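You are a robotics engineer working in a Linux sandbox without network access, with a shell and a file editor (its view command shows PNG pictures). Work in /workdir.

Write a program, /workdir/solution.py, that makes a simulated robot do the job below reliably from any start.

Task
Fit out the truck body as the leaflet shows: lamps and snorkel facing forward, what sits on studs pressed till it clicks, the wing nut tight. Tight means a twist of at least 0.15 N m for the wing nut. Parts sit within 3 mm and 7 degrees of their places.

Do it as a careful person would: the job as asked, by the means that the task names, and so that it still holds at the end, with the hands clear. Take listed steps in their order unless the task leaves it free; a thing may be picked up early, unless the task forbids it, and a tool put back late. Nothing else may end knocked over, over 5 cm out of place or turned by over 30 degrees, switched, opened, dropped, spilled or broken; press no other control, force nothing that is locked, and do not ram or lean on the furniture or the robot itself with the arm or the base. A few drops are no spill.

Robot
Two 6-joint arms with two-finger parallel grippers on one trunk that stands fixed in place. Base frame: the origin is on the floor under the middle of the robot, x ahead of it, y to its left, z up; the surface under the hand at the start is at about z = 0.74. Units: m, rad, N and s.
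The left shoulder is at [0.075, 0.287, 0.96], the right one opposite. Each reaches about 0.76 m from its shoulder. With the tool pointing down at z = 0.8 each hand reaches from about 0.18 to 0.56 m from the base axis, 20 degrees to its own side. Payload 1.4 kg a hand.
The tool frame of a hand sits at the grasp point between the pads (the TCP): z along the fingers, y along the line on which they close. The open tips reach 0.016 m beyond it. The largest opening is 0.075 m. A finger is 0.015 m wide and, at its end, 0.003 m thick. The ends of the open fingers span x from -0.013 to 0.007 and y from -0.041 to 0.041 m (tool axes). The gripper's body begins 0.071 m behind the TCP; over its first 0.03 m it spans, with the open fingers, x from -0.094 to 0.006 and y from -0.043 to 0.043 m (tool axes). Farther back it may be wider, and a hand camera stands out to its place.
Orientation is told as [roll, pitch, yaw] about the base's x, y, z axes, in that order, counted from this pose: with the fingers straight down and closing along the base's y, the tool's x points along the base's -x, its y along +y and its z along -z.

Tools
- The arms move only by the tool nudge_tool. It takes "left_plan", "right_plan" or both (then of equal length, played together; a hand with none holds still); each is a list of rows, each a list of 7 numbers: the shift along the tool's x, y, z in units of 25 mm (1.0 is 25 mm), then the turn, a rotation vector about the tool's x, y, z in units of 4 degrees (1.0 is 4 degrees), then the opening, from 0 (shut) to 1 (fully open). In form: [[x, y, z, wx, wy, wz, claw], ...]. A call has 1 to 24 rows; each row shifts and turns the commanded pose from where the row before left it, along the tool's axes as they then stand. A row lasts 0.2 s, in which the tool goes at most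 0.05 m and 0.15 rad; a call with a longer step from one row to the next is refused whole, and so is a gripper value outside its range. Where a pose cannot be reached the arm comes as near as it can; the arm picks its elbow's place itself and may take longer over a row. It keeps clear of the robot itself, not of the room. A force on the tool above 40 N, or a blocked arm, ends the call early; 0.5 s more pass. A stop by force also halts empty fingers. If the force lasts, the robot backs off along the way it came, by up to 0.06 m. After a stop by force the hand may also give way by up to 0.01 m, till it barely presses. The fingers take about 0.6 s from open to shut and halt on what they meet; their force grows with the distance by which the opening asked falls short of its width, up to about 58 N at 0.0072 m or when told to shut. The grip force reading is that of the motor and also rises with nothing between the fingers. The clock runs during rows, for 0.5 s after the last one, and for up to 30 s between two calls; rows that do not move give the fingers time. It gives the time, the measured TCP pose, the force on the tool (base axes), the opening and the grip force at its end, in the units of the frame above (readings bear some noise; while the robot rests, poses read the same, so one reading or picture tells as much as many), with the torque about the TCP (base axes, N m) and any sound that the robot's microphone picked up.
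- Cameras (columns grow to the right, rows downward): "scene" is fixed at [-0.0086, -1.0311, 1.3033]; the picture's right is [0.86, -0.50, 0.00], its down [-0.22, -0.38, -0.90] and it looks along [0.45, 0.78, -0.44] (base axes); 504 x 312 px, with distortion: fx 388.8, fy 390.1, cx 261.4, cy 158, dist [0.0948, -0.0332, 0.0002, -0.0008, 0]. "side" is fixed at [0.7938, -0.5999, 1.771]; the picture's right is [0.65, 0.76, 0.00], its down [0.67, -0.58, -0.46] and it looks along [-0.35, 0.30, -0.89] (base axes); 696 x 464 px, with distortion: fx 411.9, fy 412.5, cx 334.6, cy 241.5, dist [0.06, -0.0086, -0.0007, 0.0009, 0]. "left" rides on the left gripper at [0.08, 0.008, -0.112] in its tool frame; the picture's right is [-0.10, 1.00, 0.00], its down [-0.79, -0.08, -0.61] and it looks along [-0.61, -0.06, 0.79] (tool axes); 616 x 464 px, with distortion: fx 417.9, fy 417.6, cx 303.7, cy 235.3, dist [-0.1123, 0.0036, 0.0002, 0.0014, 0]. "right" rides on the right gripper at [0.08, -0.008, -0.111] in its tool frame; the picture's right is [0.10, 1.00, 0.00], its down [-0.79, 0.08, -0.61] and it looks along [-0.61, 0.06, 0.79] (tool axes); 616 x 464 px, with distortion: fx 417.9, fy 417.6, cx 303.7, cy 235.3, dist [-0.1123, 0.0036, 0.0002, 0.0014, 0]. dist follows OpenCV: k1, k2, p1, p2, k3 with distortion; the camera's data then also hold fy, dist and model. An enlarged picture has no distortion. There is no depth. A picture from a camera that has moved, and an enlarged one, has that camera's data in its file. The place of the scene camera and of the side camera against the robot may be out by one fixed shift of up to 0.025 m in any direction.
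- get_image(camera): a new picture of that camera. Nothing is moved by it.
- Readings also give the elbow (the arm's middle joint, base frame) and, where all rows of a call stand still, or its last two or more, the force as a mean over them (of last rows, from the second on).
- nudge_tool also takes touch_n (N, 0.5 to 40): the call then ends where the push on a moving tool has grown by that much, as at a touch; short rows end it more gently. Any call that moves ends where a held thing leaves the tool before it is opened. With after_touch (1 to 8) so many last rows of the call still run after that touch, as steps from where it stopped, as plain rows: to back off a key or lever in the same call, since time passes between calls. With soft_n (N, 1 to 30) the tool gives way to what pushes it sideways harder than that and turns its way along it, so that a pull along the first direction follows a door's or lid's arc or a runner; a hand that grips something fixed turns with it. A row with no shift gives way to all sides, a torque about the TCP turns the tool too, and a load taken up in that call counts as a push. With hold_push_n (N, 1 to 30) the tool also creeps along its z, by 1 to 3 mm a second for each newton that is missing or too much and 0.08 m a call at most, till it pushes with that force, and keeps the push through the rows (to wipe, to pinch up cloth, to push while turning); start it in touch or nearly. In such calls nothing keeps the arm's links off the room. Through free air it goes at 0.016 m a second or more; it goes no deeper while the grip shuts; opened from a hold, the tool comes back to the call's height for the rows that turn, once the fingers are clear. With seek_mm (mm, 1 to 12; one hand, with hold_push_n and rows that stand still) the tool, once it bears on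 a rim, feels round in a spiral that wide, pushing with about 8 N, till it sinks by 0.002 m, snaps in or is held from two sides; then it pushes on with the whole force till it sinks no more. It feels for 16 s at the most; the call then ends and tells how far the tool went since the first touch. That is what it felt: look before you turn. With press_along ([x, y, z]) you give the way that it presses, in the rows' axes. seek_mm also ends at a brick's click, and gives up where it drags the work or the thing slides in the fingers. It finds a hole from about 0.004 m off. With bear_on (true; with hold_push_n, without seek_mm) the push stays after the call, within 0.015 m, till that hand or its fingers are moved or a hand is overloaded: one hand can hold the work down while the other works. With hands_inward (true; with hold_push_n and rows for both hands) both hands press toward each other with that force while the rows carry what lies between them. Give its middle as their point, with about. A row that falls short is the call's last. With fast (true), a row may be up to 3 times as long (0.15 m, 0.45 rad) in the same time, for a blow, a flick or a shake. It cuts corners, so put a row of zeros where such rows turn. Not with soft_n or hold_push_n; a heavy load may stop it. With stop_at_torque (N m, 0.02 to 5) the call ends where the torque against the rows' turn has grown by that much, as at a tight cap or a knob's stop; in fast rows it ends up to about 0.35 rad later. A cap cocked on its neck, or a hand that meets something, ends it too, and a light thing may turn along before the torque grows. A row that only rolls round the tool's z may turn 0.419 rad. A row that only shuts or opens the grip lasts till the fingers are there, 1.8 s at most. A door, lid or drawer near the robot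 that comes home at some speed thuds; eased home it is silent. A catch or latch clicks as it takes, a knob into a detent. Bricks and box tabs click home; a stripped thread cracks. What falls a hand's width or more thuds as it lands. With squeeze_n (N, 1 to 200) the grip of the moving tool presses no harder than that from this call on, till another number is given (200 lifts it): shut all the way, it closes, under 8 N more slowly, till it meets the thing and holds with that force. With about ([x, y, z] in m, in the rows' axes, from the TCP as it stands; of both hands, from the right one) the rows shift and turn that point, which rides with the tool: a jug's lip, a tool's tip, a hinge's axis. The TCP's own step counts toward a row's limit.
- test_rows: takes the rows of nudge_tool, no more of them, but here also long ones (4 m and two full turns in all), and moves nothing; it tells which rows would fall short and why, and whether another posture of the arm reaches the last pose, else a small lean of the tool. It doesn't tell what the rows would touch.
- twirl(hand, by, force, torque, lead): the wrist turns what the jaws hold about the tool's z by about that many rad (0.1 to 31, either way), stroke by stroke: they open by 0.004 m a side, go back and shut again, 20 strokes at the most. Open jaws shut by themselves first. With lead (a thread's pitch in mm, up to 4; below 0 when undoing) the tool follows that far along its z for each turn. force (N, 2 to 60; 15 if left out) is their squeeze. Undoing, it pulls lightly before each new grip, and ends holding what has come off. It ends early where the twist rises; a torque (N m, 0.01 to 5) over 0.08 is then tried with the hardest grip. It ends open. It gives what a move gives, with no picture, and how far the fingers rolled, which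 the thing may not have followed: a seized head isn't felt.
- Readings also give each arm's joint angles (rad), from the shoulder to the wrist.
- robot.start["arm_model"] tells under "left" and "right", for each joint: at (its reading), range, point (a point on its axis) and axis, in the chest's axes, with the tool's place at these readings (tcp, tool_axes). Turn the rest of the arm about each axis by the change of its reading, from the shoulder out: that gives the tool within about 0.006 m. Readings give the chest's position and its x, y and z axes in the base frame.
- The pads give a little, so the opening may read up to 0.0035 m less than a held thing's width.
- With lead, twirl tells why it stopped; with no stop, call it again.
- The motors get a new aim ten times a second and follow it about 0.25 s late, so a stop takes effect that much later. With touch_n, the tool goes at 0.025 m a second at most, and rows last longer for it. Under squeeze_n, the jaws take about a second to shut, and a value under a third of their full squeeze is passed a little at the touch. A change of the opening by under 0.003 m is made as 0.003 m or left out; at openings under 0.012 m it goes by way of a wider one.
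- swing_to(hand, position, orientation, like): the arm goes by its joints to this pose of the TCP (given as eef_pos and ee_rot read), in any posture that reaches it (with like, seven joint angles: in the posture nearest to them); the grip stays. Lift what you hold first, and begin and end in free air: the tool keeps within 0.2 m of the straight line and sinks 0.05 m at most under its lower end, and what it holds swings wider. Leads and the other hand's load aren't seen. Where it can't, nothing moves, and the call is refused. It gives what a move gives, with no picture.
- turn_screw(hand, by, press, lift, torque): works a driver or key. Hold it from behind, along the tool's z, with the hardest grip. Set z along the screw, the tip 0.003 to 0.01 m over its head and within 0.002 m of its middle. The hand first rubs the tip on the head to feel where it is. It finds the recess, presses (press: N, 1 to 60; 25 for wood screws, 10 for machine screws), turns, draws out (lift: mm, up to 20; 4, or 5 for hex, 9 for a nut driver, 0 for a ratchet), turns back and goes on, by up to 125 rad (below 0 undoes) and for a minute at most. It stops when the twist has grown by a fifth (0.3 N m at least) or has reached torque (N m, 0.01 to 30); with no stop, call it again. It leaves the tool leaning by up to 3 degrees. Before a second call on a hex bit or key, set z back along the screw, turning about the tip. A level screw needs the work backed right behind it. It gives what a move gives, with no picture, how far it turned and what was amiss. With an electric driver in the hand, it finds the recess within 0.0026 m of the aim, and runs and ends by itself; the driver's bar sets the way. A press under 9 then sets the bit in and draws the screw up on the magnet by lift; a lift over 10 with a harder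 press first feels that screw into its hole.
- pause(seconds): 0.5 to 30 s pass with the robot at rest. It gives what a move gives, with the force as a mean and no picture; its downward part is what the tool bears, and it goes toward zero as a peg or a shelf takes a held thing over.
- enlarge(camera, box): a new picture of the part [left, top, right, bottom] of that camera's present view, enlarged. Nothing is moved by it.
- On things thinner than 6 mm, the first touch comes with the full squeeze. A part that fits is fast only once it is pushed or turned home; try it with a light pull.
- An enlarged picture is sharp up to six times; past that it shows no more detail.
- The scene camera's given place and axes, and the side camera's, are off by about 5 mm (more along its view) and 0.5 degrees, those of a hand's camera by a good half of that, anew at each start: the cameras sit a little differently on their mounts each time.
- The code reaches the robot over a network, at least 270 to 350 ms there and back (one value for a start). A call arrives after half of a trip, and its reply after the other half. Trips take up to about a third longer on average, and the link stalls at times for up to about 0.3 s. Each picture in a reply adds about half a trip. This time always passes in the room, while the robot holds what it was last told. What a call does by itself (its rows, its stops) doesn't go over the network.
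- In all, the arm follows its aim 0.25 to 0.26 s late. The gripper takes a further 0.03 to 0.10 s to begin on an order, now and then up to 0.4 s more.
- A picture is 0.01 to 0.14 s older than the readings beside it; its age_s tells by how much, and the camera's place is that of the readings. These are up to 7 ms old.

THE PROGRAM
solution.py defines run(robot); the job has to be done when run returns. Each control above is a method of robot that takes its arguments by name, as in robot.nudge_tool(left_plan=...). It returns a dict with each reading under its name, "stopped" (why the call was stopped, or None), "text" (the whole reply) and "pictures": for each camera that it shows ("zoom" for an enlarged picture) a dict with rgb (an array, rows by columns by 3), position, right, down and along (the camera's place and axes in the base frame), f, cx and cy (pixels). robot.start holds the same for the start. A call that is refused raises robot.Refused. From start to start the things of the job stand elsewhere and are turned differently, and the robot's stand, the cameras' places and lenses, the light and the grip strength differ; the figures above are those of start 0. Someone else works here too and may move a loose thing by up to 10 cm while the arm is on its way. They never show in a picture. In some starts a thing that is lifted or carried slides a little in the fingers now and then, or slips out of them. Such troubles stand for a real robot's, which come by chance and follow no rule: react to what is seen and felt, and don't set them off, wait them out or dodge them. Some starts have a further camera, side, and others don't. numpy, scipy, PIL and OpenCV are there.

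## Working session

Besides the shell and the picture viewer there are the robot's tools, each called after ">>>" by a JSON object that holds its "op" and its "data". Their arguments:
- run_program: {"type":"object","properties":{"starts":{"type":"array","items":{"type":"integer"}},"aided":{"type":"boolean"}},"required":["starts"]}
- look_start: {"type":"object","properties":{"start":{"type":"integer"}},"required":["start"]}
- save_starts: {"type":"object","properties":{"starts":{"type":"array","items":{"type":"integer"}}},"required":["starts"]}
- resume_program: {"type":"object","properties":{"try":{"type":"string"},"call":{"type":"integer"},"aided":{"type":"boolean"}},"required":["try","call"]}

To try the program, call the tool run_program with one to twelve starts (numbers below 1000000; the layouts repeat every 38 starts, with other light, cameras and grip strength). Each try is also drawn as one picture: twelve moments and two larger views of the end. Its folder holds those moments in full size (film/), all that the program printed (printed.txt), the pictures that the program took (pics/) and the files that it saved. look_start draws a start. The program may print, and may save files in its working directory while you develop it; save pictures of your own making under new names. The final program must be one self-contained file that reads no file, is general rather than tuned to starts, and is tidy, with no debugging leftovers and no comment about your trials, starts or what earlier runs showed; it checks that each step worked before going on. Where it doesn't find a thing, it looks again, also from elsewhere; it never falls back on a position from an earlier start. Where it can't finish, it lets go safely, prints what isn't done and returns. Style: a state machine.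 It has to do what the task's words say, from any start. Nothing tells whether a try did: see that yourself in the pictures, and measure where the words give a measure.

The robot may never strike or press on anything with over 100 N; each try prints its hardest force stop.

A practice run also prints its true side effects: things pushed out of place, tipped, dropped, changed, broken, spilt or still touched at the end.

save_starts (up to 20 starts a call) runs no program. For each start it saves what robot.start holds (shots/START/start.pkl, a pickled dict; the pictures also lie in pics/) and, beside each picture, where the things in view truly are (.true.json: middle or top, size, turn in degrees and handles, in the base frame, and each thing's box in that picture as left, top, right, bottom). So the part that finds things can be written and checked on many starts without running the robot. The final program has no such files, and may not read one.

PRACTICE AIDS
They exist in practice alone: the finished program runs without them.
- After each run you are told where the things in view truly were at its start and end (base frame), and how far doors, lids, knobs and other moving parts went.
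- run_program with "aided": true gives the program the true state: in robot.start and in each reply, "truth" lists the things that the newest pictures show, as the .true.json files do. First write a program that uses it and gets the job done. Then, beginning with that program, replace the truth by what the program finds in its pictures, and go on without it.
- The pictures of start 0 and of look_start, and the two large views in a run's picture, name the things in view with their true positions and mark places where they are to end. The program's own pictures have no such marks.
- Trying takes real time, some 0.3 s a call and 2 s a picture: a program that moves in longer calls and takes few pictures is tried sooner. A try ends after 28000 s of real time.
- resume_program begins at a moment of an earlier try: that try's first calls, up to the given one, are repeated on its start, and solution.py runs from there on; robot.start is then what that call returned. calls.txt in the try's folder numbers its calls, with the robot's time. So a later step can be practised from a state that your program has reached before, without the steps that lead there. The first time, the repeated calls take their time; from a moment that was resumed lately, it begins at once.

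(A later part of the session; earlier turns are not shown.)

```bash
cd /workdir; cat src/k_job.py src/j_hands.py
```

```text
# ---------------------------------------------------------------- the job, as a state machine: each state returns the next

PATIENCE = 8  # troubles after which a step is given up


class Job:
    def __init__(self, robot, world):
        self.world, self.driver = world, Driver(robot, world)
        self.surveyor, self.planner = Surveyor(self.driver), Planner(world)
        self.hands = Handler(self.surveyor)
        self.steps, self.fitted, self.failures = list(JOB), {}, collections.Counter()
        self.step = self.move = self.aim = self.berth = None
        self.heard, self.chores = np.inf, []  # the clicks that there had been when the present part came to its base

    def run(self, state):
        while state is not None:
            try:
                state = state()
            except Trouble as trouble:
                log('TROUBLE', state.__name__, trouble)  # dev
                state = self.note(trouble)

    def note(self, trouble):
        """Keeps in mind what went wrong, so that the next try differs."""
        if isinstance(trouble, Astray):
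            self.world.lose(trouble.thing)
        elif self.aim is not None:
            self.planner.shunned.append((self.move.arm, self.aim @ self.move.grasp.tool))
        self.failures[self.step] += 0.5 if isinstance(trouble, Astray) else 1
        self.aim = None
        return self.recover if self.failures[self.step] < 2 * PATIENCE else self.finish

    @property
    def truck(self):
        if not self.world.named('truck'):
            raise Trouble('the truck was not found')
        return self.world.named('truck')[0]

    @property
    def clicked(self):
        return self.driver.clicks > self.heard

    def due(self, step):
        below = {'nut': 'tyre'}.get(step.name, step.base)
        ready = below == 'truck' or any(done.name == below for done in self.fitted)
        return ready and step not in self.fitted and self.failures[step] < PATIENCE

    def survey(self):
        self.surveyor.survey()
        for thing in self.world.things:
            thing.home = thing.pose
        return self.choose

    def choose(self):
        keep(self)  # dev
        left = [step for step in self.steps if self.due(step)]
        if not left:
            return self.tidy
        self.step = 'berth'
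        if self.berth is None and self.failures[self.step] < PATIENCE:
            ahead = [step for step in self.steps[self.steps.index(left[0]):] if step not in self.fitted]
            self.berth, self.chores = self.planner.berth(self.truck, ahead, 1 + self.failures[left[0]] / 2)
            log('BERTH', self.truck.pose[:2, 3], self.berth[:2, 3], [thing.name for thing in self.chores])  # dev
        if self.berth is not None and (self.chores or apart(self.truck.pose, self.berth, 0.02, 6 * DEG)):
            return self.clear
        self.step, self.planner.reserved = left[0], []
        things = [thing for thing in self.world.named(self.step.name) if thing not in self.fitted.values()]
        if not things or not self.world.named(self.step.base):
            raise Trouble(f'no {self.step.name} was found')
        if self.step.name == 'nut' and on_post(things[0], self.truck):
            return self.screw
        self.move = self.planner.bring(things, seats_of(self.step), self.world.named(self.step.base)[0])
        return self.fetch

    def clear(self):
        """Takes the next thing out of the truck's way, or else goes on to tow it."""
        self.planner.reserved = self.planner.lane(self.truck, self.berth)
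        if not self.chores:
            return self.tow
        thing = self.chores.pop(0)
        self.planner.stubborn[thing] += 1
        self.move = self.planner.aside(thing, self.berth)
        return self.fetch

    def tow(self):
        self.move = move = self.planner.tow(self.truck, self.berth)
        self.aim, self.berth = move.thing.pose, None
        self.driver.park(self.driver.other(move.arm))
        self.hands.take(move.arm, move.thing, move.grasp)
        self.hands.tow(move.arm, move.thing, move.place)
        return self.choose

    def fetch(self):
        move = self.move
        rise = 0.02 + (move.thing.parent is not None) * move.thing.kind.entry * MM
        self.world.relabel(move.thing, move.twin)
        self.aim = move.thing.pose
        self.hands.take(move.arm, move.thing, move.grasp)
        move.origin = move.thing.pose if move.thing.parent is None else None
        self.hands.lift(move.arm, move.thing, move.grasp, rise)
        return self.put_down if move.base is None else self.fit

    def put_down(self):
        self.aim = self.move.place
        self.hands.put_down(self.move.arm, self.move.place, self.move.grasp.rough)
        self.planner.stubborn[self.move.thing] = 0
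        return self.choose

    def fit(self):
        """Sets the held part on its studs and presses it, or lowers it into its holder, and lets go."""
        arm, thing, base, seat = self.move.arm, self.move.thing, self.move.base, self.move.place
        log('FIT', thing.name, arm.hand, 'lean', lean(base.pose @ seat @ inv(thing.local)) / DEG, 'q', arm.posture(base.pose @ seat @ inv(thing.local))[0])  # dev
        self.aim = base.pose @ seat
        self.hands.approach(arm, base, seat)
        self.heard = self.driver.clicks
        for attempt in range(7):
            done = self.hands.enter(arm, base, seat, attempt)
            if done and not self.clicked and thing.name not in ('rack', 'nut'):
                done = self.hands.sink(arm, base, seat) if thing.kind.crown is None else self.hands.press(arm, thing.foot) or self.hands.seated(arm, base, seat)
            if done or self.clicked:
                log('ENTERED', thing.name, attempt)  # dev
                return self.leave
            self.hands.withdraw(arm, base, seat)
        raise Trouble(f'the {thing.name} did not go into its place')

    def leave(self):
        if self.move.arm.held is not None:
            self.hands.ease(self.move.arm)
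            self.hands.release(self.move.arm, self.move.base)
        return self.check

    def check(self):
        """Sees that a part sits in its place, and presses it with the fingertips if it has not clicked yet."""
        arm, thing, base, seat = self.move.arm, self.move.thing, self.move.base, self.move.place
        self.aim = None
        for _ in range(4):
            seen = self.hands.sees(arm, thing, (2, 4))
            if seen is False and self.surveyor.has_shifted(self.truck, False):
                seen = self.hands.sees(arm, thing, (2, 4))
            beside, above, tilt = thing.misfit(base.pose @ seat)
            log('LEFT', thing.name, seen, self.clicked, step_of(inv(seat) @ thing.local) * UNITS, truly(thing))  # dev
            if not self.clicked and seen is False:
                raise Astray(thing)
            if thing.name == 'nut' and on_post(thing, base):
                return self.screw
            if not self.clicked and (beside > 4 * MM or tilt > 12 * DEG or (thing.kind.crown is None and above > 3 * MM)):
                raise Trouble(f'the {thing.name} does not sit in its place')
            if self.clicked or thing.kind.crown is None:
                self.world.fuse(base, thing, seat, inv(spread_of(0.6, (0.5, 0.5, 0.5 if thing.kind.folds < 3 else 90))))
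                self.fitted[self.step], self.heard, self.berth = thing, np.inf, None if thing.name == 'tyre' else self.berth
                return self.choose
            arm, tool = self.planner.poke(thing)
            self.hands.poke(arm, thing, tool)
            self.planner.shunned.append((arm, thing.pose @ tool))
        raise Trouble(f'the {thing.name} did not click')

    def screw(self):
        """Turns the nut that sits on its post till it is tight."""
        nut, truck = self.world.named('nut')[0], self.truck
        cost, arm, tool, angle = self.planner.strokes(truck.pose @ seats_of(self.step)[0], self.world.obstacles(nut))
        log('SCREW', cost, arm.hand, 'lean', lean(tool) / DEG, 'stroke', angle / DEG)  # dev
        keep(self, 'nut')  # dev
        if not np.isfinite(cost):
            raise Trouble('no hand can turn the nut')
        self.planner.shunned.append((arm, tool))
        self.hands.screw(arm, nut, inv(truck.pose) @ tool, angle)
        self.fitted[self.step] = nut
        return self.choose

    def recover(self):
        if self.clicked and self.move.arm.held is not None:
            return self.leave
        for arm in self.world.arms.values():
            self.hands.retreat(arm)
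            if arm.held is not None:
                self.hands.put_down(arm, self.planner.way_out(self.move), self.move.grasp.rough, True)
        if self.clicked:
            return self.check
        self.heard, self.berth = np.inf, None
        return self.search

    def search(self):
        if self.surveyor.missing():
            self.surveyor.search()
        return self.choose

    def tidy(self):
        """Brings the truck, and then the pallet, back to where they stood."""
        self.step, truck = 'tidy', self.truck
        if apart(truck.pose, truck.home, 0.038, 20 * DEG):
            berths = sorted((shift(way * 0.015 * X) @ truck.home for way in (-1, 0, 1)), key=lambda berth: abs(berth[0, 3] - 0.52))
            self.berth = min(berths, key=lambda berth: len(self.planner.in_lane(truck, berth)))
            self.chores = self.planner.in_lane(truck, self.berth)
            return self.clear
        self.planner.reserved = []
        for pallet in self.world.named('pallet'):
            if all(apart(pallet.pose, home, 0.04, 26 * DEG) for home in pallet.home @ pallet.kind.twins):
                self.move = self.planner.homeward(pallet)
                return self.fetch
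        return self.finish

    def finish(self):
        """Lets go, takes the hands clear and tells what is not done."""
        for arm in self.world.arms.values():
            with contextlib.suppress(Trouble):
                if arm.held is not None:
                    self.hands.release(arm, None)
                self.driver.park(arm)
        undone = [step.name for step in self.steps if step not in self.fitted]
        print('Not fitted: ' + ', '.join(undone) if undone else 'Everything is fitted.')


def run(robot):
    job = Job(robot, World(robot.start))
    job.run(job.survey)


# ---------------------------------------------------------------- taking, leaving and fitting things

TOUCH = 3.0   # N, with which a thing is set down or slid about
PRESS = 24.0  # N, with which it is pressed home
TOW = 7.5     # N, with which the truck slides
TIGHT = 0.45  # N m, at which the wrist finds the nut tight, whatever its own friction takes
STROKES = 22  # more half turns than its thread is long
LONGEST_TOW = np.array([0.025, 0.025, 0, 0, 0, 0.12])  # how much further the hand may aim when the truck lags


class Handler:
    def __init__(self, surveyor):
        self.surveyor, self.driver, self.world, self.random = surveyor, surveyor.driver, surveyor.world, surveyor.random

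    def go(self, arm, *tools):
        """Travels to the first of some tool poses that is within reach."""
        postures, margins = arm.posture(np.array(tools))
        good = np.flatnonzero((margins > 0.03) | (margins == margins.max()) & (margins > 0))
        if not len(good):
            raise Trouble(f'the {arm.hand} arm cannot reach there')
        self.driver.travel(arm, postures[good[0]])

    def watch(self, arm, things, *zoom):
        return self.surveyor.look(self.world.cameras[arm.hand], things, *zoom)

    def sees(self, arm, thing, leeway):
        """Whether the hand's camera shows a thing where it should be, or within some leeway (mm, degrees). None if it is hidden."""
        things = [thing] + ([thing.parent] if isinstance(thing.parent, Thing) else [])
        seen = self.watch(arm, things, thing.middle, max(1.5 * thing.solid.radius, 0.03), thing).get(thing)
        if seen is False:
            self.world.doubt(thing, spread_about(thing.pose, thing.middle, *leeway))
            seen = self.watch(arm, things, thing.middle, 1.5 * thing.solid.radius + 0.02).get(thing)
        return seen

    def confirm(self, arm, thing, leeway=((3, 3, 0.5), (1, 1, 8))):
        if self.sees(arm, thing, leeway) is False:
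            raise Astray(thing)

    def opening_for(self, thing, grasp):
        """As wide as the neighbours allow."""
        widers = np.array([6, 9, 13, 18, 24]) * MM
        rooms = clearance(sweeps(thing.pose @ grasp.tool, grasp.width + widers), self.world.obstacles(), TABLE_Z - MM, 0.01)
        return np.clip(grasp.width + widers[(rooms + 0.05 * widers).argmax()], 0.013, OPEN)

    def take(self, arm, thing, grasp):
        """Shuts the fingers on a thing."""
        def goal(back):
            return thing.pose @ grasp.tool @ shift(-back * Z)
        log('TAKE', thing.name, arm.hand, grasp.pinch.point, grasp.pinch.axis, 'lean', lean(goal(0)) / DEG, 'q', arm.posture(goal(0))[0])  # dev
        opening = self.opening_for(thing, grasp)
        self.driver.grip(arm, min(opening, arm.opening))
        self.go(arm, goal(BACK_OFF))
        self.driver.grip(arm, opening)
        self.watch(arm, self.world.things)
        self.confirm(arm, thing)
        for back, within, pace in ((0.017, 1.5 * MM, 0.008), (0, 0.8 * MM, 0.005)):
            self.driver.glide(arm, goal(back), pace=pace)
            self.confirm(arm, thing)
            self.driver.settle(arm, goal(back), yardstick(arm.pose, [carry(arm.pose, 0.012 * Z)], tilt=0.02), within * (1 + (thing.name == 'truck')), 5)
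        if grasp.pinch.skims:
            self.land(arm, carry(arm.pose, 0.016 * Z), (placed(arm.pose, hand_balls(arm.width)) @ (0, 0, 1, -1)).min() - TABLE_Z)
        self.driver.grip(arm, 0)
        log('  shut', arm.width / MM, 'of', grasp.width / MM, self.driver.reply[arm.hand + '_finger_force'], step_of(inv(goal(0)) @ arm.pose) * UNITS)  # dev
        if not (arm.width > 1.5 * MM if grasp.rough else -min(4.5 * MM, 0.7 * grasp.width) < arm.width - grasp.width < 3 * MM):
            self.world.doubt(thing, lying_spread(thing.solid, thing.pose, 5, 10))
            raise Trouble(f'the fingers missed the {thing.name}')
        arm.hold = arm.width

    def lift(self, arm, thing, grasp, height):
        """Lifts what the fingers have shut on, and sees how it lies in them."""
        self.world.hand_over(thing, arm)
        arm.held = thing
        if grasp.rough:
            return self.driver.glide(arm, shift(height * Z) @ arm.pose, free=False)
        about = adjoint(inv(thing.local) @ shift(carry(thing.local, np.multiply(grasp.pinch.point, MM))))
        self.world.doubt(thing, about @ spread_of((0.5, 3, 0.5), (3, 2, 3)) @ about.T)
        self.world.fuse(arm, thing, inv(grasp.tool), inv(about @ spread_of((100, 0.4, 100), (4, 90, 4)) @ about.T))
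        self.driver.glide(arm, shift(height * Z) @ arm.pose, free=False)
        self.check_hold(arm)
        log('  in hand', step_of(thing.local @ grasp.tool) * UNITS, np.sqrt(np.diag(self.world.spread_between(arm, thing))) * UNITS)  # dev
< truncated lines 300-331 >
...  log('  tow', miss * UNITS, lead * UNITS, arm.force, truly(truck))  # dev
        self.ease(arm)
        self.back_off(arm)
        self.world.lay(truck, self.world.cameras[arm.hand])
        self.confirm(arm, truck)

    def bearings(self, arm, point):
        """How a point on the hand moves for a turn of the shoulder that lowers it, of the trunk, and of the wrist as it slides on."""
        points, axes, _ = chain(arm.hand, arm.q)
        ways = np.cross(axes, point - points)
        wrist = np.sign(ways[3, 2])
        return ways[1], ways[0], wrist * (ways[3] - ways[1] * ways[3, 2] / ways[1, 2]), wrist

    def land(self, arm, point, drop, force=TOUCH):
        """Lowers a point on the hand by the shoulder till it bears on something."""
        shoulder = np.eye(6)[1]
        start = arm.q + arm.leads(arm.q, shoulder)
        touch = start - shoulder * max(drop, 0) / self.bearings(arm, point)[0][2]
        push = self.driver.offsets(arm, -force * Z, point)
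        self.driver.bear(arm, [start, touch] + [touch + share * push for share in (0.25, 0.5, 0.75, 1, 1)])

    def ease(self, arm):
        """Takes all force off what the hand touches."""
        self.driver.play(arm, np.linspace(arm.aim, arm.q + arm.leads(arm.q, 0), 3)[1:])

    def put_down(self, arm, place, rough, insist=False):
        thing = arm.held

        def goal(height):
            return shift(height * Z) @ place @ inv(thing.local)
        log('PUT', thing.name, place[:3, 3], 'lean', lean(goal(0)) / DEG)  # dev
        self.go(arm, goal(0.04), goal(0.02))
        self.watch(arm, [one for one in self.world.things if one is not thing])
        if not rough:
            self.sees(arm, thing, (4, 12))
        if arm.emptied:
            raise Trouble(f'the {thing.name} has slipped out of the fingers')
        self.driver.glide(arm, goal(0.005), pace=0.007)
        self.driver.settle(arm, goal(0.005), yardstick(arm.pose, [thing.middle], 0.3 * np.eye(3), 0.05), 1.2 * MM, 3)
        low, floor = (carry(at, thing.solid.corners)[:, 2].min() for at in (thing.pose, place))
        self.land(arm, carry(arm.pose, 0.01 * Z), low - floor, 2)
        log('  landed', (carry(thing.pose, thing.solid.corners)[:, 2].min() - TABLE_Z) / MM, step_of(inv(place) @ thing.pose) * UNITS)  # dev
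        self.ease(arm)
        if not (rough or insist) and carry(thing.pose, thing.solid.corners)[:, 2].min() > floor + 6 * MM:
            raise Trouble(f'something is in the way of the {thing.name}')
        self.release(arm, None)
        self.world.lay(thing, self.world.cameras[arm.hand], floor)
        self.confirm(arm, thing, ((6, 6, 0.3), (1, 1, 20)))

    def retreat(self, arm):
        """Gets a hand out into free air. What has slipped from it is lost."""
        if arm.held is not None and arm.emptied:
            self.world.lose(arm.held)
            arm.held = None
        if self.driver.room(arm, arm.q[None], self.driver.bulk(arm), self.world.obstacles(arm), False)[0] < 0.01:
            self.ease(arm)
            if arm.held is None and arm.opening == 0:
                self.driver.grip(arm, max(arm.width + 8 * MM, 0.013))
            ways = [shift(0.025 * Z) @ arm.pose, arm.pose @ shift(-0.03 * Z)]
            self.driver.glide(arm, ways[arm.held is None], free=False)

    # -------- on the truck

    def study(self, arm):
        """Looks closely at the held thing and at what is on the truck."""
        thing, truck = arm.held, self.world.named('truck')[0]
        things = [one for one in self.world.things if one is thing or one.rides_on(truck)]
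        middle = carry(thing.pose, thing.solid.middle * (1, 1, 0.3))
        if self.watch(arm, things, middle, max(1.4 * thing.solid.radius, 0.05)).get(thing) is False:
            self.check_hold(arm)

    def approach(self, arm, base, seat):
        """Brings the held thing over its seat, and makes sure of it and of the truck."""
        thing, truck = arm.held, self.world.named('truck')[0]
        self.world.doubt(truck, lying_spread(truck.solid, truck.pose, 0.4, 0.1, 0))
        for _ in range(2):
            tool = base.pose @ shift(thing.kind.entry * MM * Z) @ seat @ inv(thing.local)
            self.go(arm, *[shift(height * Z) @ tool for height in (0.04, 0.03, 0.02, 0.012)])
            self.world.doubt(thing, spread_of(0.3, 0.5))
            seen = self.watch(arm, self.world.things)
            if any(seen[one] for one in seen if one.rides_on(truck)) or not self.surveyor.has_shifted(truck, seen.get(truck) is False):
                break
        self.check_hold(arm)

    def hover(self, arm, base, seat, short, above=3.5 * MM):
        """Brings the held thing to where the shoulder alone will lower it onto its studs, or some way short of them."""
        thing = arm.held
        for attempt in range(4):
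            down, _, onward, _ = self.bearings(arm, thing.foot)
            way = down / down[2]
            goal = shift(above * way - short * unit(onward)) @ base.pose @ shift(thing.kind.entry * MM * Z) @ seat @ inv(thing.local)
            rows = yardstick(arm.pose, thing.kind.feet(thing.pose), np.eye(3) - np.outer(way, Z) + 0.2 * np.outer(Z, Z), 0.025)
            miss = norm(rows @ step_of(inv(arm.pose) @ goal))
            log('  hover', miss / MM, step_of(inv(base.pose @ seat) @ thing.pose) * UNITS, np.sqrt(np.diag(self.world.spread_between(base, thing))) * UNITS)  # dev
            if attempt and miss < (0.6 + 0.3 * attempt) * MM:
                return
            if gap(arm.pose, goal)[0] > 6 * MM and attempt < 2:
                self.driver.glide(arm, goal, pace=0.007)
            else:
                self.driver.settle(arm, goal, rows, 0.6 * MM, 5)
            self.study(arm)

    def feel(self, arm, centre, reach):
        """Sweeps the held thing from side to side on top of its studs, creeping on. True once it has dropped onto them or is held by them."""
        point = first = arm.held.foot
        drag, urge, swing, caught = 0.35 * TOUCH, 0.014, reach + 1.5 * MM, 0
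        for side in SIDES * 6:
            _, sideways, onward, wrist = self.bearings(arm, point)
            across, q = side * unit(sideways), arm.q.copy()
            q[0] += side * ((centre - point) @ across + swing) / norm(sideways)
            q[3] += wrist * urge
            lead = self.driver.offsets(arm, drag * across, point).clip((-1, -1, -1, -1, -0.015, -0.01), (1, 1, 1, 1, 0.015, 0.01))
            aim = q + arm.leads(q, np.array([side, 1, 0, 0, 0, 0])) + lead + self.driver.offsets(arm, -TOUCH * Z, point)
            self.driver.bear(arm, [arm.aim + share * (aim - arm.aim) for share in (0.6, 0.75, 0.9, 1)])
            before, point = point, arm.held.foot
            log('   feel', (point - centre) @ unit(sideways) / MM, (point - centre) @ unit(onward) / MM, 'drag', drag, 'urge', urge / MM, 'sunk', (first - point)[2] / MM)  # dev
            caught = (caught + 1) * (drag > 0.65 * TOUCH and (point - before) @ across < 5 * MM)
            if first[2] - point[2] > 2.8 * MM or caught == 3:
                return True
            if (point - centre) @ unit(onward) > reach or abs((point - centre) @ across) > swing + 4 * MM:
                break
            drag = np.clip(drag + 0.1 * (swing - (point - centre) @ across) / MM, 0, 0.8 * TOUCH)
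            urge = np.clip(urge + 0.8 * (0.8 * MM - (point - before) @ unit(onward)) / norm(onward), -0.02, 0.06)
        return False

    def press(self, arm, point):
        """Pushes straight down on a point, harder and harder till there is a click, and eases off again."""
        rest, each = arm.q + arm.leads(arm.q, np.eye(6)[1]), self.driver.offsets(arm, -Z, point)
        forces = np.linspace(0, 1.35 * PRESS, 60)
        leads = norm(forward(arm.hand, rest + forces[:, None] * each)[:, :3, 3] - arm.read[:3, 3], axis=1)
        most, clicks = np.interp(LONGEST_LEAD, leads, forces), self.driver.clicks
        for forces in ((0.25, 0.5, 0.7, 0.85, 1, 1), (1.1, 1.2, 1.35, 1.35)):
            going = self.driver.play(arm, [rest + min(share * PRESS, most) * each for share in forces])
            log('  press', min(forces[-1] * PRESS, most), 'F', arm.force, 'clicks', self.driver.clicks - clicks)  # dev
            if self.driver.clicks > clicks or not going or most <= PRESS:
                break
        self.driver.play(arm, np.linspace(arm.aim, rest, 5)[1:])
        self.ease(arm)
        return self.driver.clicks > clicks

    def sink(self, arm, base, seat):
        """Lowers a thing that has found its holder or post to the bottom."""
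        thing = arm.held
        for _ in range(4):
            height = (inv(base.pose @ seat) @ thing.pose)[2, 3]
            log('  sink', height / MM)  # dev
            if height < 2 * MM:
                return True
            if height > 6 * MM:
                self.driver.glide(arm, shift(-(height - 3 * MM) * Z) @ arm.pose, pace=0.006, free=False)
            self.land(arm, thing.foot, min(height, 4 * MM))
        return False

    def enter(self, arm, base, seat, attempt):
        """Sets the held thing on its studs, or in its holder, once. False if it stayed on top or went beside them."""
        thing, entry = arm.held, arm.held.kind.entry * MM

        def height():
            return (thing.foot - thing.kind.feet(base.pose @ seat).mean(0))[2]
        self.hover(arm, base, seat, (0, 1, 2, 0, 3, -1)[attempt % 6] * MM)
        self.land(arm, thing.foot, height() - entry)
        log('  landed', step_of(inv(base.pose @ seat) @ thing.pose) * UNITS, 'F', arm.force)  # dev
        centre = thing.kind.feet(base.pose @ seat).mean(0)
        sunk = height() < entry - 3.2 * MM or self.feel(arm, centre, (2.5 + 0.3 * attempt) * MM) or height() < entry - 2.4 * MM
        return sunk and norm((thing.foot - centre)[:2]) < 5 * MM

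    def seated(self, arm, base, seat):
        """Whether the camera shows the held thing some way down on its studs."""
        self.world.doubt(arm.held, spread_of(1, 2))
        self.study(arm)
        beside, above, tilt = arm.held.misfit(base.pose @ seat)
        log('  seated?', beside / MM, above / MM, tilt / DEG)  # dev
        return beside < 4 * MM and above < (arm.held.kind.entry - 2.2) * MM and tilt < 8 * DEG

    def withdraw(self, arm, base, seat):
        rise = (arm.held.kind.entry + 7) * MM - (inv(base.pose @ seat) @ arm.held.pose)[2, 3]
        self.ease(arm)
        self.driver.glide(arm, shift(max(rise, 5 * MM) * Z) @ arm.pose, free=False)
        self.world.doubt(arm.held, spread_of(0.3, 0.7))
        self.study(arm)

    def poke(self, arm, thing, tool):
        """Presses a thing that sits on its studs home with the shut fingertips."""
        def goal(height):
            return shift(height * Z) @ thing.pose @ tool
        log('POKE', thing.name, arm.hand, 'lean', lean(goal(0)) / DEG)  # dev
        self.driver.grip(arm, 0)
        self.go(arm, goal(0.03), goal(0.02))
        self.watch(arm, self.world.things)
        self.driver.glide(arm, goal(0.005), pace=0.006)
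        self.sees(arm, thing, (1, 2))
        tip = carry(arm.pose, 0.016 * Z)
        self.driver.settle(arm, goal(0.004), yardstick(arm.pose, [tip], np.diag((1, 1, 0.2))), 1.0 * MM, 5)
        self.land(arm, carry(arm.pose, 0.016 * Z), (arm.pose - goal(0))[2, 3] + 1.5 * MM)
        self.press(arm, carry(arm.pose, 0.016 * Z))
        self.world.doubt(thing, spread_of(1, 1))
        self.driver.glide(arm, shift(0.025 * Z) @ arm.pose, free=False)

    def stroke(self, arm, tool, post, angle, push):
        """Turns the nut by an angle, in two halves. False if it resists."""
        for done in (0, angle / 2):
            if arm.moment[2] > 0.8 * TIGHT or not self.driver.wind(arm, wound(tool, post, done), post, angle / 2, push, stop_at_torque=0.85 * TIGHT):
                return False
        return arm.moment[2] < 0.8 * TIGHT

    def tighten(self, arm, post):
        """Twists the nut on bit by bit. True once the wrist feels it stand firm."""
        for _ in range(5):
            self.driver.wind(arm, arm.pose, post, 3 * DEG)
            log('   tighten', 'M', arm.moment, 'F', arm.force, 'w', arm.width / MM)  # dev
            if arm.moment[2] > TIGHT:
                return arm.width > 3 * MM
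        return False

    def spot(self, arm, nut, height):
        """Sees how the nut is turned after a stroke: mostly it is in line with the fingers."""
        truck, seat = nut.parent, seats_of(JOB[-1])[0]
        for turn in heading_of(inv(truck.pose) @ arm.pose) + np.radians((105, 135, 165, 195, 225, 255)):
            self.world.put(nut, truck, pose(rot_z(turn), np.r_[seat[:2, 3], height]), spread_of((0.4, 0.4, 0.8), (1, 1, 12)))
            if self.sees(arm, nut, (1, 15)) is not False:
                return
        raise Astray(nut)

    def screw(self, arm, nut, start, angle):
        """Strokes the nut on by its hub, each time from the same pose on the truck. The shutting fingers line its wings up."""
        truck, seat = nut.parent, seats_of(JOB[-1])[0]

        def tool():
            return shift(max(nut.misfit(truck.pose @ seat)[1] - 3 * MM, 0) * Z) @ truck.pose @ start
        self.driver.grip(arm, (WINGS.width + 7) * MM)
        self.go(arm, *[shift(height * Z) @ tool() for height in (0.045, 0.03, 0.022)])
        self.watch(arm, self.world.things)
        self.driver.glide(arm, shift(0.018 * Z) @ tool(), pace=0.008)
        self.confirm(arm, nut)
        self.driver.glide(arm, tool(), pace=0.005)
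        for count in range(STROKES):
            self.sees(arm, nut, (2, 15))
            self.driver.settle(arm, tool(), yardstick(arm.pose, [carry(arm.pose, 0.012 * Z)], np.diag((1, 1, 0.9)), 0.008), 1.3 * MM, 3)
            post = carry(truck.pose, seat[:3, 3])
            self.driver.grip(arm, 0)
            width = arm.width  # dev
            free = self.stroke(arm, tool(), post, angle, TOUCH / (1 + count))
            log('  stroke', count, free, 'M', arm.moment, 'F', arm.force, 'w', width / MM, arm.width / MM, 'turned', (heading_of(start) - heading_of(inv(truck.pose) @ arm.pose)) / DEG % 360)  # dev
            tight = not free and self.tighten(arm, post)
            self.ease(arm)
            self.driver.grip(arm, (WINGS.width + 7) * MM)
            self.spot(arm, nut, max(nut.local[2, 3] - 0.5 * MM, seat[2, 3]))
            log('    nut', np.array(nut.misfit(truck.pose @ seat)) / (MM, MM, DEG), (heading_of(nut.local) - heading_of(inv(truck.pose) @ arm.pose)) / DEG % 180 - 90)  # dev
            arm.adrift = True
            self.driver.anchor(arm)
            if tight and nut.misfit(truck.pose @ seat)[1] < 3 * MM:
                keep(_LOG['job'], 'tight')  # dev
                return self.driver.glide(arm, shift(0.03 * Z) @ arm.pose, free=False)
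            back = (heading_of(start) - heading_of(inv(truck.pose) @ arm.pose) + 1) % (2 * np.pi) - 1
            self.driver.wind(arm, wound(tool(), post, back), post, -back)
        raise Trouble('the nut did not get tight')
```

```bash
cd /workdir; sed -n 80,116p src/j_hands.py; cat src/i_plan.py
```

```text
        self.driver.glide(arm, shift(height * Z) @ arm.pose, free=False)
        self.check_hold(arm)
        log('  in hand', step_of(thing.local @ grasp.tool) * UNITS, np.sqrt(np.diag(self.world.spread_between(arm, thing))) * UNITS)  # dev

    def check_hold(self, arm):
        if arm.emptied or self.sees(arm, arm.held, (3, 8)) is False:
            raise Trouble(f'the {arm.held.name} is not in the fingers as it should be')

    def release(self, arm, parent):
        thing, arm.held = arm.held, None
        self.world.hand_over(thing, parent)
        self.world.doubt(thing, spread_of(1.2, 1.5))
        self.back_off(arm)

    def back_off(self, arm):
        self.driver.grip(arm, max(arm.width + 8 * MM, 0.013))
        self.driver.glide(arm, arm.pose @ shift(-BACK_OFF * Z), free=False)

    def tow(self, arm, truck, goal):
        """Slides the truck to a pose by the wall that the fingers have shut on."""
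        hold, lead = inv(truck.pose) @ arm.pose, np.zeros(6)
        way = unit(goal[:3, 3] - truck.pose[:3, 3])
        for place in list(slide(truck.pose, goal, 0.015)) + [goal] * 2:
            q, before = arm.posture(displaced(place, lead) @ hold)[0], arm.pose
            aim = q + arm.leads(q, np.sign(q - arm.q)) + self.driver.offsets(arm, TOW * way, truck.pose[:3, 3])
            self.driver.bear(arm, np.linspace(arm.aim, aim, 6)[1:])
            turn = heading_of(arm.pose @ inv(before))
            truck.local = shift((arm.pose - before)[:3, 3] * (1, 1, 0) + before[:3, 3]) @ pose(rot_z(turn)) @ shift(-before[:3, 3]) @ truck.local
            self.world.doubt(truck, spread_about(truck.pose, arm.pose[:3, 3], (2, 2, 0.2), (0.2, 0.2, 1.5)))
            if arm.emptied:
                raise Trouble('the truck has slipped out of the fingers')
            self.watch(arm, [truck])
            miss = np.r_[(place - truck.pose)[:2, 3], 0, 0, 0, heading_of(place @ inv(truck.pose))]
            lead = (lead + 0.5 * miss).clip(-LONGEST_TOW, LONGEST_TOW)
            log('  tow', miss * UNITS, lead * UNITS, arm.force, truly(truck))  # dev
        self.ease(arm)
        self.back_off(arm)


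# ---------------------------------------------------------------- choosing hands, grasps and ways round

BACK_OFF = 0.04
GAZE = np.array([-0.61, 0, 0.79])  # of a hand's camera, in the tool's axes
ARMS_LENGTH = 0.57  # how far from its shoulder a hand works on the table with ease
REGRASP = 1.5  # what it costs to put a thing down and take it anew
BULKY = {'leaflet': 999, 'rack': 4, 'pallet': 1.5, 'tyre': 1.5, 'bull bar': 1.5}  # and to put some things aside
AWKWARD = {'board': 2, 'snorkel': 0.5, 'cooler': 0.5, 'nut': 0.3}  # how much the hardest steps count in placing the truck
WINGS = Pinch((0, 0, 0), Y, 36, ())  # the fingers' way round the nut's wings
ROUND_THE_NUT = Grasps(Grasp(WINGS, pose(rot_y(tilt * DEG) @ DOWN, 5.5 * MM * Z) @ shift(-0.016 * Z), abs(tilt) / 12) for tilt in (0, 6, -6, 12, -12))


@dataclasses.dataclass
class Move:
    """A thing, as turned by one of its twins, is taken to a place: on its base, or on the table if there is none."""
    thing: Thing
    twin: np.ndarray
    arm: Arm
    grasp: Grasp
    place: np.ndarray
    base: Thing = None
    origin: np.ndarray = None  # where on the table it came from


def lean(tools):
    return np.arccos(np.clip(-tools[..., 2, 2], -1, 1))


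def heading_of(place):
    return np.arctan2(place[1, 0], place[0, 0])


def from_shoulders(points):
    return cdist(points[:, :2], [SHOULDERS[hand][:2] for hand in HANDS])


def slide(start, end, pitch):
    """Poses about so far apart that lead from one pose on the table to another."""
    step = np.r_[end[:3, 3] - start[:3, 3], vector_of(end[:3, :3] @ start[:3, :3].T)]
    count = 1 + int((norm(step[:3]) + 0.2 * norm(step[3:])) / pitch)
    return displaced(start, np.arange(1, count + 1)[:, None] / count * step)


def lies_on(thing, pallet):
    return clearance(placed(shift(-0.008 * Z) @ thing.pose, thing.solid.balls), [(pallet.solid, pallet.pose)], 0) < 0.004 and thing.middle[2] > PALLET_Z


def on_post(nut, truck):
    beside, above, tilt = nut.misfit(truck.pose @ seats_of(JOB[-1])[0])
    return nut.parent is truck and beside < 2.5 * MM and above < 10 * MM and tilt < 15 * DEG


def cheapest(options, costs):
    """The option with the least sum of costs. Each option's costs are worked out one by one, and only as long as it may win."""
    pending = [costs(option) for option in options]
    totals = np.array([next(terms) for terms in pending], float)
    while (term := next(pending[totals.argmin()], None)) is not None:
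        totals[totals.argmin()] += term
    return options[totals.argmin()]


def strain(arm, tools, rise, fine, force):
    """What it costs an arm to work at each of some tool poses: infinite where it cannot get there, back off and rise."""
    costs = np.full(len(tools), np.inf)
    rough, margins = backward(arm.hand, tools)
    near = np.flatnonzero(margins > -0.25)
    if len(near):
        at = displaced(tools[near], -arm.errors @ arm.effects(rough[near])[1])
        postures, margins = backward(arm.hand, np.stack([at, at @ shift(-0.025 * Z), shift(rise * Z) @ at], 1))
        margins = (margins + (0, 0.03, 0.03)).min(1)
        good = (margins > 0.06) & (np.abs(postures - postures[:, :1]).max((1, 2)) < 0.6)
        costs[near] = np.where(good, np.clip(1.3 - margins / 0.2, 0, None), np.inf)
        shy = np.minimum(shyness(at[good]), shyness(at[good] @ shift(-BACK_OFF * Z)) + 0.002)
        costs[near[good]] += np.where(shy > 0, np.clip(1.5 - shy / 0.01, 0, None), np.inf)
        elbow = np.maximum(postures[:, 0, 2] - BEND, 0.1)  # a stretched arm is unsteady
        costs[near] += np.where(elbow > 0.4, (0.62 / elbow) ** 3, np.inf) if fine else (0.35 / elbow) ** 2
        if fine:  # and a wrist far from over the work gives way to a push
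            points, axes, _ = chain(arm.hand, postures[:, 0])
            ways = np.cross(axes, at[:, None, :3, 3] - points)
            strongest = LONGEST_LEAD / norm((ways * ways[..., 2:] / STIFFNESS[:, None]).sum(1), axis=1)
            costs[near] += np.clip((np.abs(ways[:, 3:5, 2]).max(1) - 0.13) / 0.04, 0, None) + np.clip((force - strongest) / 4, 0, 2.5)
            costs[near] += np.clip((0.6 + at[:, 2, :3] @ GAZE) / 0.25, 0, 1.2)  # a camera that looks level shows little of the truck
    return costs + (lean(tools) / ((38 if fine else 70) * DEG)) ** 2


def tightness(spaces, places, obstacles):
    """What it costs to squeeze the hand in between other things."""
    room = clearance(placed(places, spaces), obstacles, TABLE_Z + 0.2 * MM, 0.003)
    return np.where(room > 0.6 * MM, 1 - room / 0.003, np.inf)


class Planner:
    def __init__(self, world):
        self.world, self.arms, self.random = world, list(world.arms.values()), np.random.default_rng(0)
        self.shunned = []   # arms and tool poses at which something went wrong
        self.reserved = []  # solids and poses where nothing may be put down
        self.stubborn = collections.Counter()  # how often each thing could not be put aside

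    def costs(self, grasps, places, obstacles, entry=None, force=0):
        """For each arm, pose and grasp, what it costs to take or leave a thing; with an entry, on studs that high, pushing with a force."""
        tools = (places[:, None] @ grasps.tools).reshape(-1, 4, 4)
        lowest = np.array([(grasps.sweeps @ np.float32([*place[2, :3], -1])).min(1) + place[2, 3] for place in places]).ravel()
        costs, which = np.full((len(self.arms), len(tools)), np.inf), np.flatnonzero((lean(tools) < 75 * DEG) & (lowest > TABLE_Z))
        for row, arm in zip(costs, self.arms):
            row[which] = strain(arm, tools[which], 0.015 + (entry or 0) * MM, entry is not None, force)
        which = np.flatnonzero(np.isfinite(costs).any(0))
        if len(which):
            costs[:, which] += tightness(grasps.sweeps[which % len(grasps)], places[which // len(grasps)], obstacles)
        for row, arm in zip(costs, self.arms):
            which = np.flatnonzero(np.isfinite(row))
            if len(which):
                row[which[clearance(link_balls(arm.hand, backward(arm.hand, tools[which])[0]), obstacles[:-1]) < 0.012]] = np.inf
        for arm, tool in self.shunned:
            costs[self.arms.index(arm)] += 1.5 * np.exp(-(((tools - tool) / (0.6, 0.6, 0.6, 0.03)) ** 2).sum((1, 2)))
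        return costs.reshape(len(self.arms), len(places), len(grasps))

    def efforts(self, *task):
        """For each arm and grasp, the least of these costs, and at which pose that is."""
        costs = self.costs(*task)
        return costs.min(1), costs.argmin(1)

    def strokes(self, seat, obstacles):
        """The cost of the easiest stroke that turns the nut on, its arm, the tool's pose at its start, and its angle."""
        places, lengths = seat @ spins(24)[::-1], np.arange(7, 13)
        costs = self.costs(ROUND_THE_NUT, places, obstacles, 0) + ROUND_THE_NUT.costs
        costs = np.array([np.max([np.roll(costs, -k, 1) for k in range(length + 1)], 0) + (12 - length) / 4 for length in lengths])
        length, arm, start, grasp = np.unravel_index(costs.argmin(), costs.shape)
        return costs.min(), self.arms[arm], places[start] @ ROUND_THE_NUT.tools[grasp], lengths[length] * 15 * DEG

    def rough_grasps(self, thing):
        def feasible(tools):
            low = placed(tools, hand_balls(0.02)[::3]) @ (0, 0, 1, -1)
            return (low.min(1) > carry(thing.pose, thing.solid.corners)[:, 2].min() - 3 * MM) & (np.max([backward(hand, tools)[1] for hand in HANDS], 0) > -0.1)
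        return thing.kind.rough_grasps(thing.pose, feasible, self.random)

    def table(self):
        """The table's axes, and the corners of a part of it that is sure: where its grid showed or things stood, and to both sides of the leaflet."""
        axes = self.world.grid.pose if self.world.grid else np.eye(4)
        feet = [carry(inv(axes) @ thing.home, thing.solid.corners[(thing.solid.corners @ thing.home[2, :3]).argsort()[:8]]) for thing in self.world.things]
        sides = [carry(inv(axes), leaflet.middle) + 0.56 * side * Y for leaflet in self.world.named('leaflet') for side in SIDES]
        sure = np.vstack([np.vstack(feet + sides)[:, :2], self.world.span])
        return axes, sure.min(0), sure.max(0)

    def scattered(self, solid, lies, farthest=ARMS_LENGTH, both=False):
        """Poses of a solid all over the table, so far from a shoulder at most, or from both."""
        axes, low, high = self.table()
        spots = carry(axes, np.c_[self.random.uniform(low, high, (12000, 2)), np.zeros(12000)])
        reach = np.sort(from_shoulders(spots))
        spots = spots[(reach[:, 0] > 0.17) & (reach[:, int(both)] < farthest)]
        return resting(solid, turns(2, self.random.uniform(0, 2 * np.pi, len(spots))) @ np.array(lies)[self.random.integers(len(lies), size=len(spots))], spots)

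    def around(self, solid, places):
        """Poses of a solid on the table that are close to some others."""
        places = np.array(places)[self.random.integers(len(places), size=400)]
        spots = places[:, :3, :3] @ solid.middle + places[:, :3, 3] + self.random.normal(0, 0.035, (len(places), 3))
        return resting(solid, turns(2, self.random.normal(0, 0.3, len(places))) @ places[:, :3, :3], spots)

    def free(self, kind, places, obstacles, count):
        """So many of some poses at which a kind of thing lies free on the table, each with what it costs if narrow, near the edge or unsteady."""
        (axes, low, high), found = self.table(), []
        for some in np.array_split(places, 1 + len(places) // 400):
            balls = placed(some, kind.solid.balls[:60])
            flat, room = carry(inv(axes), balls[..., :3])[..., :2], clearance(balls, obstacles + self.reserved, 0, 0.035)
            brink = np.minimum(flat - low, high - flat).min((1, 2)) + 0.3 * kind.solid.radius
            good = (brink > 0.025) & (room > 0.014)
            found += zip(some[good], (1 - room / 0.035 + (4 - brink / 0.016).clip(0) + 8 * bool(kind.rolls) * (some[:, 2, 2] < 0.5))[good])
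            if len(found) >= count:
                break
        return found[:count]

    def route(self, things, final, direct=True):
        """The first move of the easiest way for one of some like things to a goal that costs each arm and grasp so much.

        The move has no place if it goes straight there."""
        kind, holding = things[0].kind, things[0].kind.grasps.costs
        takings, twins = map(np.array, zip(*[self.efforts(kind.grasps, thing.pose @ kind.twins, self.world.obstacles(thing), None if thing.parent is None else kind.entry)
                                             for thing in things]))
        leavings, places, further = [final], [None], np.zeros(1)
        totals = (takings + holding + final)[None] + (0 if direct else np.inf)
        obstacles, lies = self.world.obstacles(*things[:len(things) == 1]), kind.leavings
        for turn in range(10):
            if totals.min() < (REGRASP + final.min() + 1 if turn % 3 or turn < 6 else np.inf) or not np.isfinite(final.min() + (turn > 1 and takings.min())):
                break
            best = [places[k] for k in np.argsort(totals.min((1, 2, 3))[1:])[:5] + 1 if np.isfinite(totals[k].min())]
            lies = lies + [settled(kind, thing.pose)[:3, :3] for thing in things] * (turn == 5)
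            tries = self.around(kind.solid, best) if best and turn % 3 else self.scattered(kind.solid, lies, ARMS_LENGTH + 0.012 * turn, direct and turn % 2)
            for place, narrow in self.free(kind, tries, obstacles, 30 if best and turn else 60):
                leavings.append(self.efforts(kind.grasps, place[None], obstacles + self.reserved[-1:])[0] + narrow / 4)
                places.append(place)
            stack = np.array(leavings)
            hops = [((leaving + holding)[np.isfinite(leaving)] + stack[:, np.isfinite(leaving)]).min(1, initial=np.inf) for leaving in leavings]
            further = dijkstra(np.array(hops) + REGRASP, indices=0)
            totals = takings + holding + (stack + further[:, None, None])[:, None]
            totals[0] += 0 if direct else np.inf
        where, which, arm, grasp = np.unravel_index(totals.argmin(), totals.shape)
        log('PLAN', things[0].name, 'direct', totals[0].min(), 'best', totals.min(), 'further', further[where], 'take', takings.min(), 'final', final.min(), len(places))  # dev
        if np.isfinite(totals.min()):
            return Move(things[which], kind.twins[twins[which, arm, grasp]], self.arms[arm], kind.grasps[grasp], places[where])
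        stuck = [thing for thing, taking in zip(things, takings) if not np.isfinite(taking + np.array(leavings)[1:]).any()]
        if not stuck or not np.isfinite(final.min()):
            raise Trouble(f'no way to move the {things[0].name} was found')
        return self.rescue(stuck[self.random.integers(len(stuck))], holding + (np.array(leavings) + further[:, None, None]).min(0).clip(None, 12))

    def rescue(self, thing, onward):
        """A move that takes a thing, by any rough hold, to where it can be taken properly, by a grasp that costs little from there on."""
        grasps, obstacles = self.rough_grasps(thing), self.world.obstacles(thing)
        taking = self.efforts(grasps, thing.pose[None], obstacles)[0] + grasps.costs if grasps else np.full(1, np.inf)
        if not np.isfinite(taking.min()):
            raise Trouble(f'no hold on the {thing.name} was found')
        best = taking.min(0).argsort()[:24]
        grasps, least, move = Grasps([grasps[k] for k in best]), np.inf, None
        tries = self.scattered(thing.solid, [settled(thing.kind, thing.pose)[:3, :3]], ARMS_LENGTH + 0.03)
        for count, (place, narrow) in enumerate(self.free(thing.kind, tries, obstacles, 600)):
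            costs = taking[:, best] + self.efforts(grasps, shift(8 * MM * Z) @ place[None], obstacles)[0] + narrow
            if costs.min() < least:
                costs += (self.efforts(thing.kind.grasps, place @ thing.kind.twins, obstacles + self.reserved[-1:])[0] + onward).min() - onward.min()
            if costs.min() < least:
                least, (arm, grasp) = costs.min(), np.unravel_index(costs.argmin(), costs.shape)
                move = Move(thing, np.eye(4), self.arms[arm], grasps[grasp], place)
            if move and count > 150:
                break
        log('PLAN rescue', thing.name, taking.min(), least)  # dev
        if not move:
            raise Trouble(f'no free place for the {thing.name} was found')
        return move

    def bring(self, things, goals, base=None):
        """The next move that takes one of some like things to one of some poses on a base, or on the table."""
        kind, riders = things[0].kind, [thing for thing in things if thing.parent is not None or base is None]
        final, goal = self.efforts(kind.grasps, goals if base is None else base.pose @ goals, self.world.obstacles(*riders), base and kind.entry, kind.push)
        move = self.route(riders or things, final)
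        if move.place is None:
            move.place, move.base = goals[goal[self.arms.index(move.arm), kind.grasps.index(move.grasp)]], base
        return move

    def homeward(self, thing):
        """The next move that takes a thing back to about where it stood."""
        steps = np.array(list(itertools.product((0, -0.02, 0.02), (0, -0.02, 0.02), [0], [0], [0], (0, -0.33, 0.33))))
        places = displaced(thing.home, steps[np.abs(steps).sum(1).argsort()])
        room = clearance(placed(places, thing.solid.balls), self.world.obstacles(thing), 0, 0.01)
        return self.bring([thing], (places[room > room.max() - 0.003][:, None] @ thing.kind.twins).reshape(-1, 4, 4))

    def aside(self, thing, berth):
        """A move that takes a thing off the reserved part of the table, to where it is handy later on."""
        steps = [step for step in JOB if step.name == thing.name]
        ends = berth @ seats_on_truck(steps[0]) if steps else thing.home[None]
        around = [(KINDS['truck'].solid, berth)] * len(steps[:1]) + [STAND]
        return self.route([thing], self.efforts(thing.kind.grasps, ends, around, thing.kind.entry)[0].clip(None, 3), False)

    # -------- the truck's place

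    def lane(self, truck, berth):
        """The space that the truck crosses on its way to a pose."""
        return [(KINDS['berth'].solid, place) for place in slide(truck.pose, berth, 0.03)]

    def in_lane(self, truck, berth):
        """The loose things that the truck would come close to: what lies on another first, then the biggest."""
        lane, loose = self.lane(truck, berth), [thing for thing in self.world.things if thing.parent is None and thing is not truck]
        found = [thing for thing in loose if clearance(placed(thing.pose, thing.solid.balls), lane, 0) < (0.002 if thing.name == 'leaflet' else 0.012)]
        above = [thing for thing in loose if any(one.name == 'pallet' and lies_on(thing, one) for one in found)]
        return above + sorted([thing for thing in found if thing not in above], key=lambda thing: -thing.solid.radius)

    def load(self, truck, place):
        """The truck and what is on it, were it at another pose."""
        return [(thing.solid, place @ inv(truck.pose) @ thing.pose) for thing in self.world.things if thing.rides_on(truck)]

    def eases(self, truck):
        """For each loose part, a function that tells what it costs to take it beside some solids in the truck's stead."""
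        def ease(thing, rough, solids):
            obstacles = solids + self.world.obstacles(thing, truck)
            least = self.efforts(thing.kind.grasps, thing.pose @ thing.kind.twins, obstacles)[0].min()
            if np.isfinite(least) or not rough():
                return least
            return REGRASP + (self.efforts(rough(), thing.pose[None], obstacles)[0] + rough().costs).min()
        return {thing: functools.partial(ease, thing, functools.cache(functools.partial(self.rough_grasps, thing)))
                for thing in self.world.things if thing.parent is None and any(step.name == thing.name for step in JOB)}

    def reach(self, step, place):
        """What a step costs with the truck at a pose; more for an arm to which the parts must be passed."""
        kind, obstacles = KINDS[step.name], built(place, JOB[:JOB.index(step)]) + [STAND]
        if step.name == 'nut':
            return self.strokes(place @ seats_of(step)[0], obstacles)[0]
        loose = np.reshape([thing.middle for thing in self.world.named(step.name) if thing.parent is None], (-1, 3))
        passing = REGRASP * (from_shoulders(loose) > ARMS_LENGTH).any(0)
        return (self.efforts(kind.grasps, place @ seats_on_truck(step), obstacles, kind.entry, kind.push)[0].min(1) + passing).min()

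    def berth(self, truck, steps, urgency):
        """A pose for the truck, and the things to be moved first since they are in its way or would be hemmed in there.

        The pose frees parts that cannot be taken now, or else suits the next of some steps and the hardest ones."""
        def costs(place):
            yield -REGRASP if place is here else 3 * gap(here, place)[0] + \
                sum(BULKY.get(thing.name, 0.5) + 3 * self.stubborn[thing] ** 2 for thing in self.in_lane(truck, place))
            yield from (weight * min(self.reach(step, place), 8) for step, weight in weights.items() if weight)
            yield from (min(eases[thing](self.load(truck, place)), 60) for thing in eases if not np.isfinite(now[thing]))
        here, heading, eases = truck.pose, heading_of(truck.pose), self.eases(truck)
        weights = {step: AWKWARD.get(step.name, 0) for step in steps}
        weights[steps[0]] = urgency * max(weights[steps[0]], 1)
        now = {thing: ease(self.load(truck, here)) for thing, ease in eases.items()}
        turned = rot_z(np.sign(heading) * np.clip(abs(heading), 85 * DEG, 95 * DEG))
        berth = cheapest([here] + [pose(turned, (x, y, TABLE_Z)) for x in np.arange(0.38, 0.49, 0.02) for y in np.arange(-0.24, 0.25, 0.04)], costs)
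        berth = berth if apart(here, berth, 0.02, 6 * DEG) else here
        blockers = [] if berth is here else self.in_lane(truck, berth)
        hemmed = [thing for thing, ease in eases.items() if thing not in blockers and self.stubborn[thing] < 2 and
                  ease(self.load(truck, berth) if thing.name == 'rack' else built(berth, JOB)) > now[thing] + 2 * REGRASP]
        return berth, blockers + hemmed

    def tow(self, truck, berth):
        """A move that slides the truck to a pose, or as far toward it as one hold allows."""
        grasps, places = truck.kind.grasps, np.array(slide(truck.pose, berth, 0.03))
        costs = [self.efforts(grasps, place[None], self.load(truck, place) + [STAND])[0] for place in places]
        costs = np.maximum.accumulate(np.maximum(costs, self.efforts(grasps, truck.pose[None], self.world.obstacles())[0]))
        costs += grasps.costs + (lean(grasps.tools) / (30 * DEG)) ** 4
        costs[:-1] += 3 + np.arange(len(places) - 1)[::-1, None, None] / 10
        log('PLAN tow', costs.min((1, 2)))  # dev
        if not np.isfinite(costs.min()):
            raise Trouble('no hold on the truck was found')
        far, arm, grasp = np.unravel_index(costs.argmin(), costs.shape)
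        return Move(truck, np.eye(4), self.arms[arm], grasps[grasp], places[far])

    def way_out(self, move):
        """A place on the table for what a hand holds, as it now lies in the fingers."""
        thing, grasps = move.thing, Grasps([Grasp(move.grasp.pinch, inv(move.thing.local))])
        obstacles = self.world.obstacles(thing)
        free = self.free(thing.kind, self.scattered(thing.solid, thing.kind.leavings), obstacles, 200)
        costs = np.array([narrow + self.efforts(grasps, place[None], obstacles)[0][self.arms.index(move.arm), 0] for place, narrow in free])
        if np.isfinite(costs.min(initial=np.inf)):
            return free[costs.argmin()][0]
        if move.origin is None:
            raise Trouble(f'no free place for the {thing.name} was found')
        return move.origin

    def poke(self, thing):
        """The arm, and its tool's pose on a thing, with which to press it home."""
        pokes = thing.kind.pokes
        costs = self.efforts(pokes, thing.pose[None], self.world.obstacles(), 0, thing.kind.push + 4)[0] + lean(pokes.tools) / (25 * DEG)
        if not np.isfinite(costs.min()):
            raise Trouble(f'the {thing.name} cannot be pressed')
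        arm, which = np.unravel_index(costs.argmin(), costs.shape)
        return self.arms[arm], pokes.tools[which]
```

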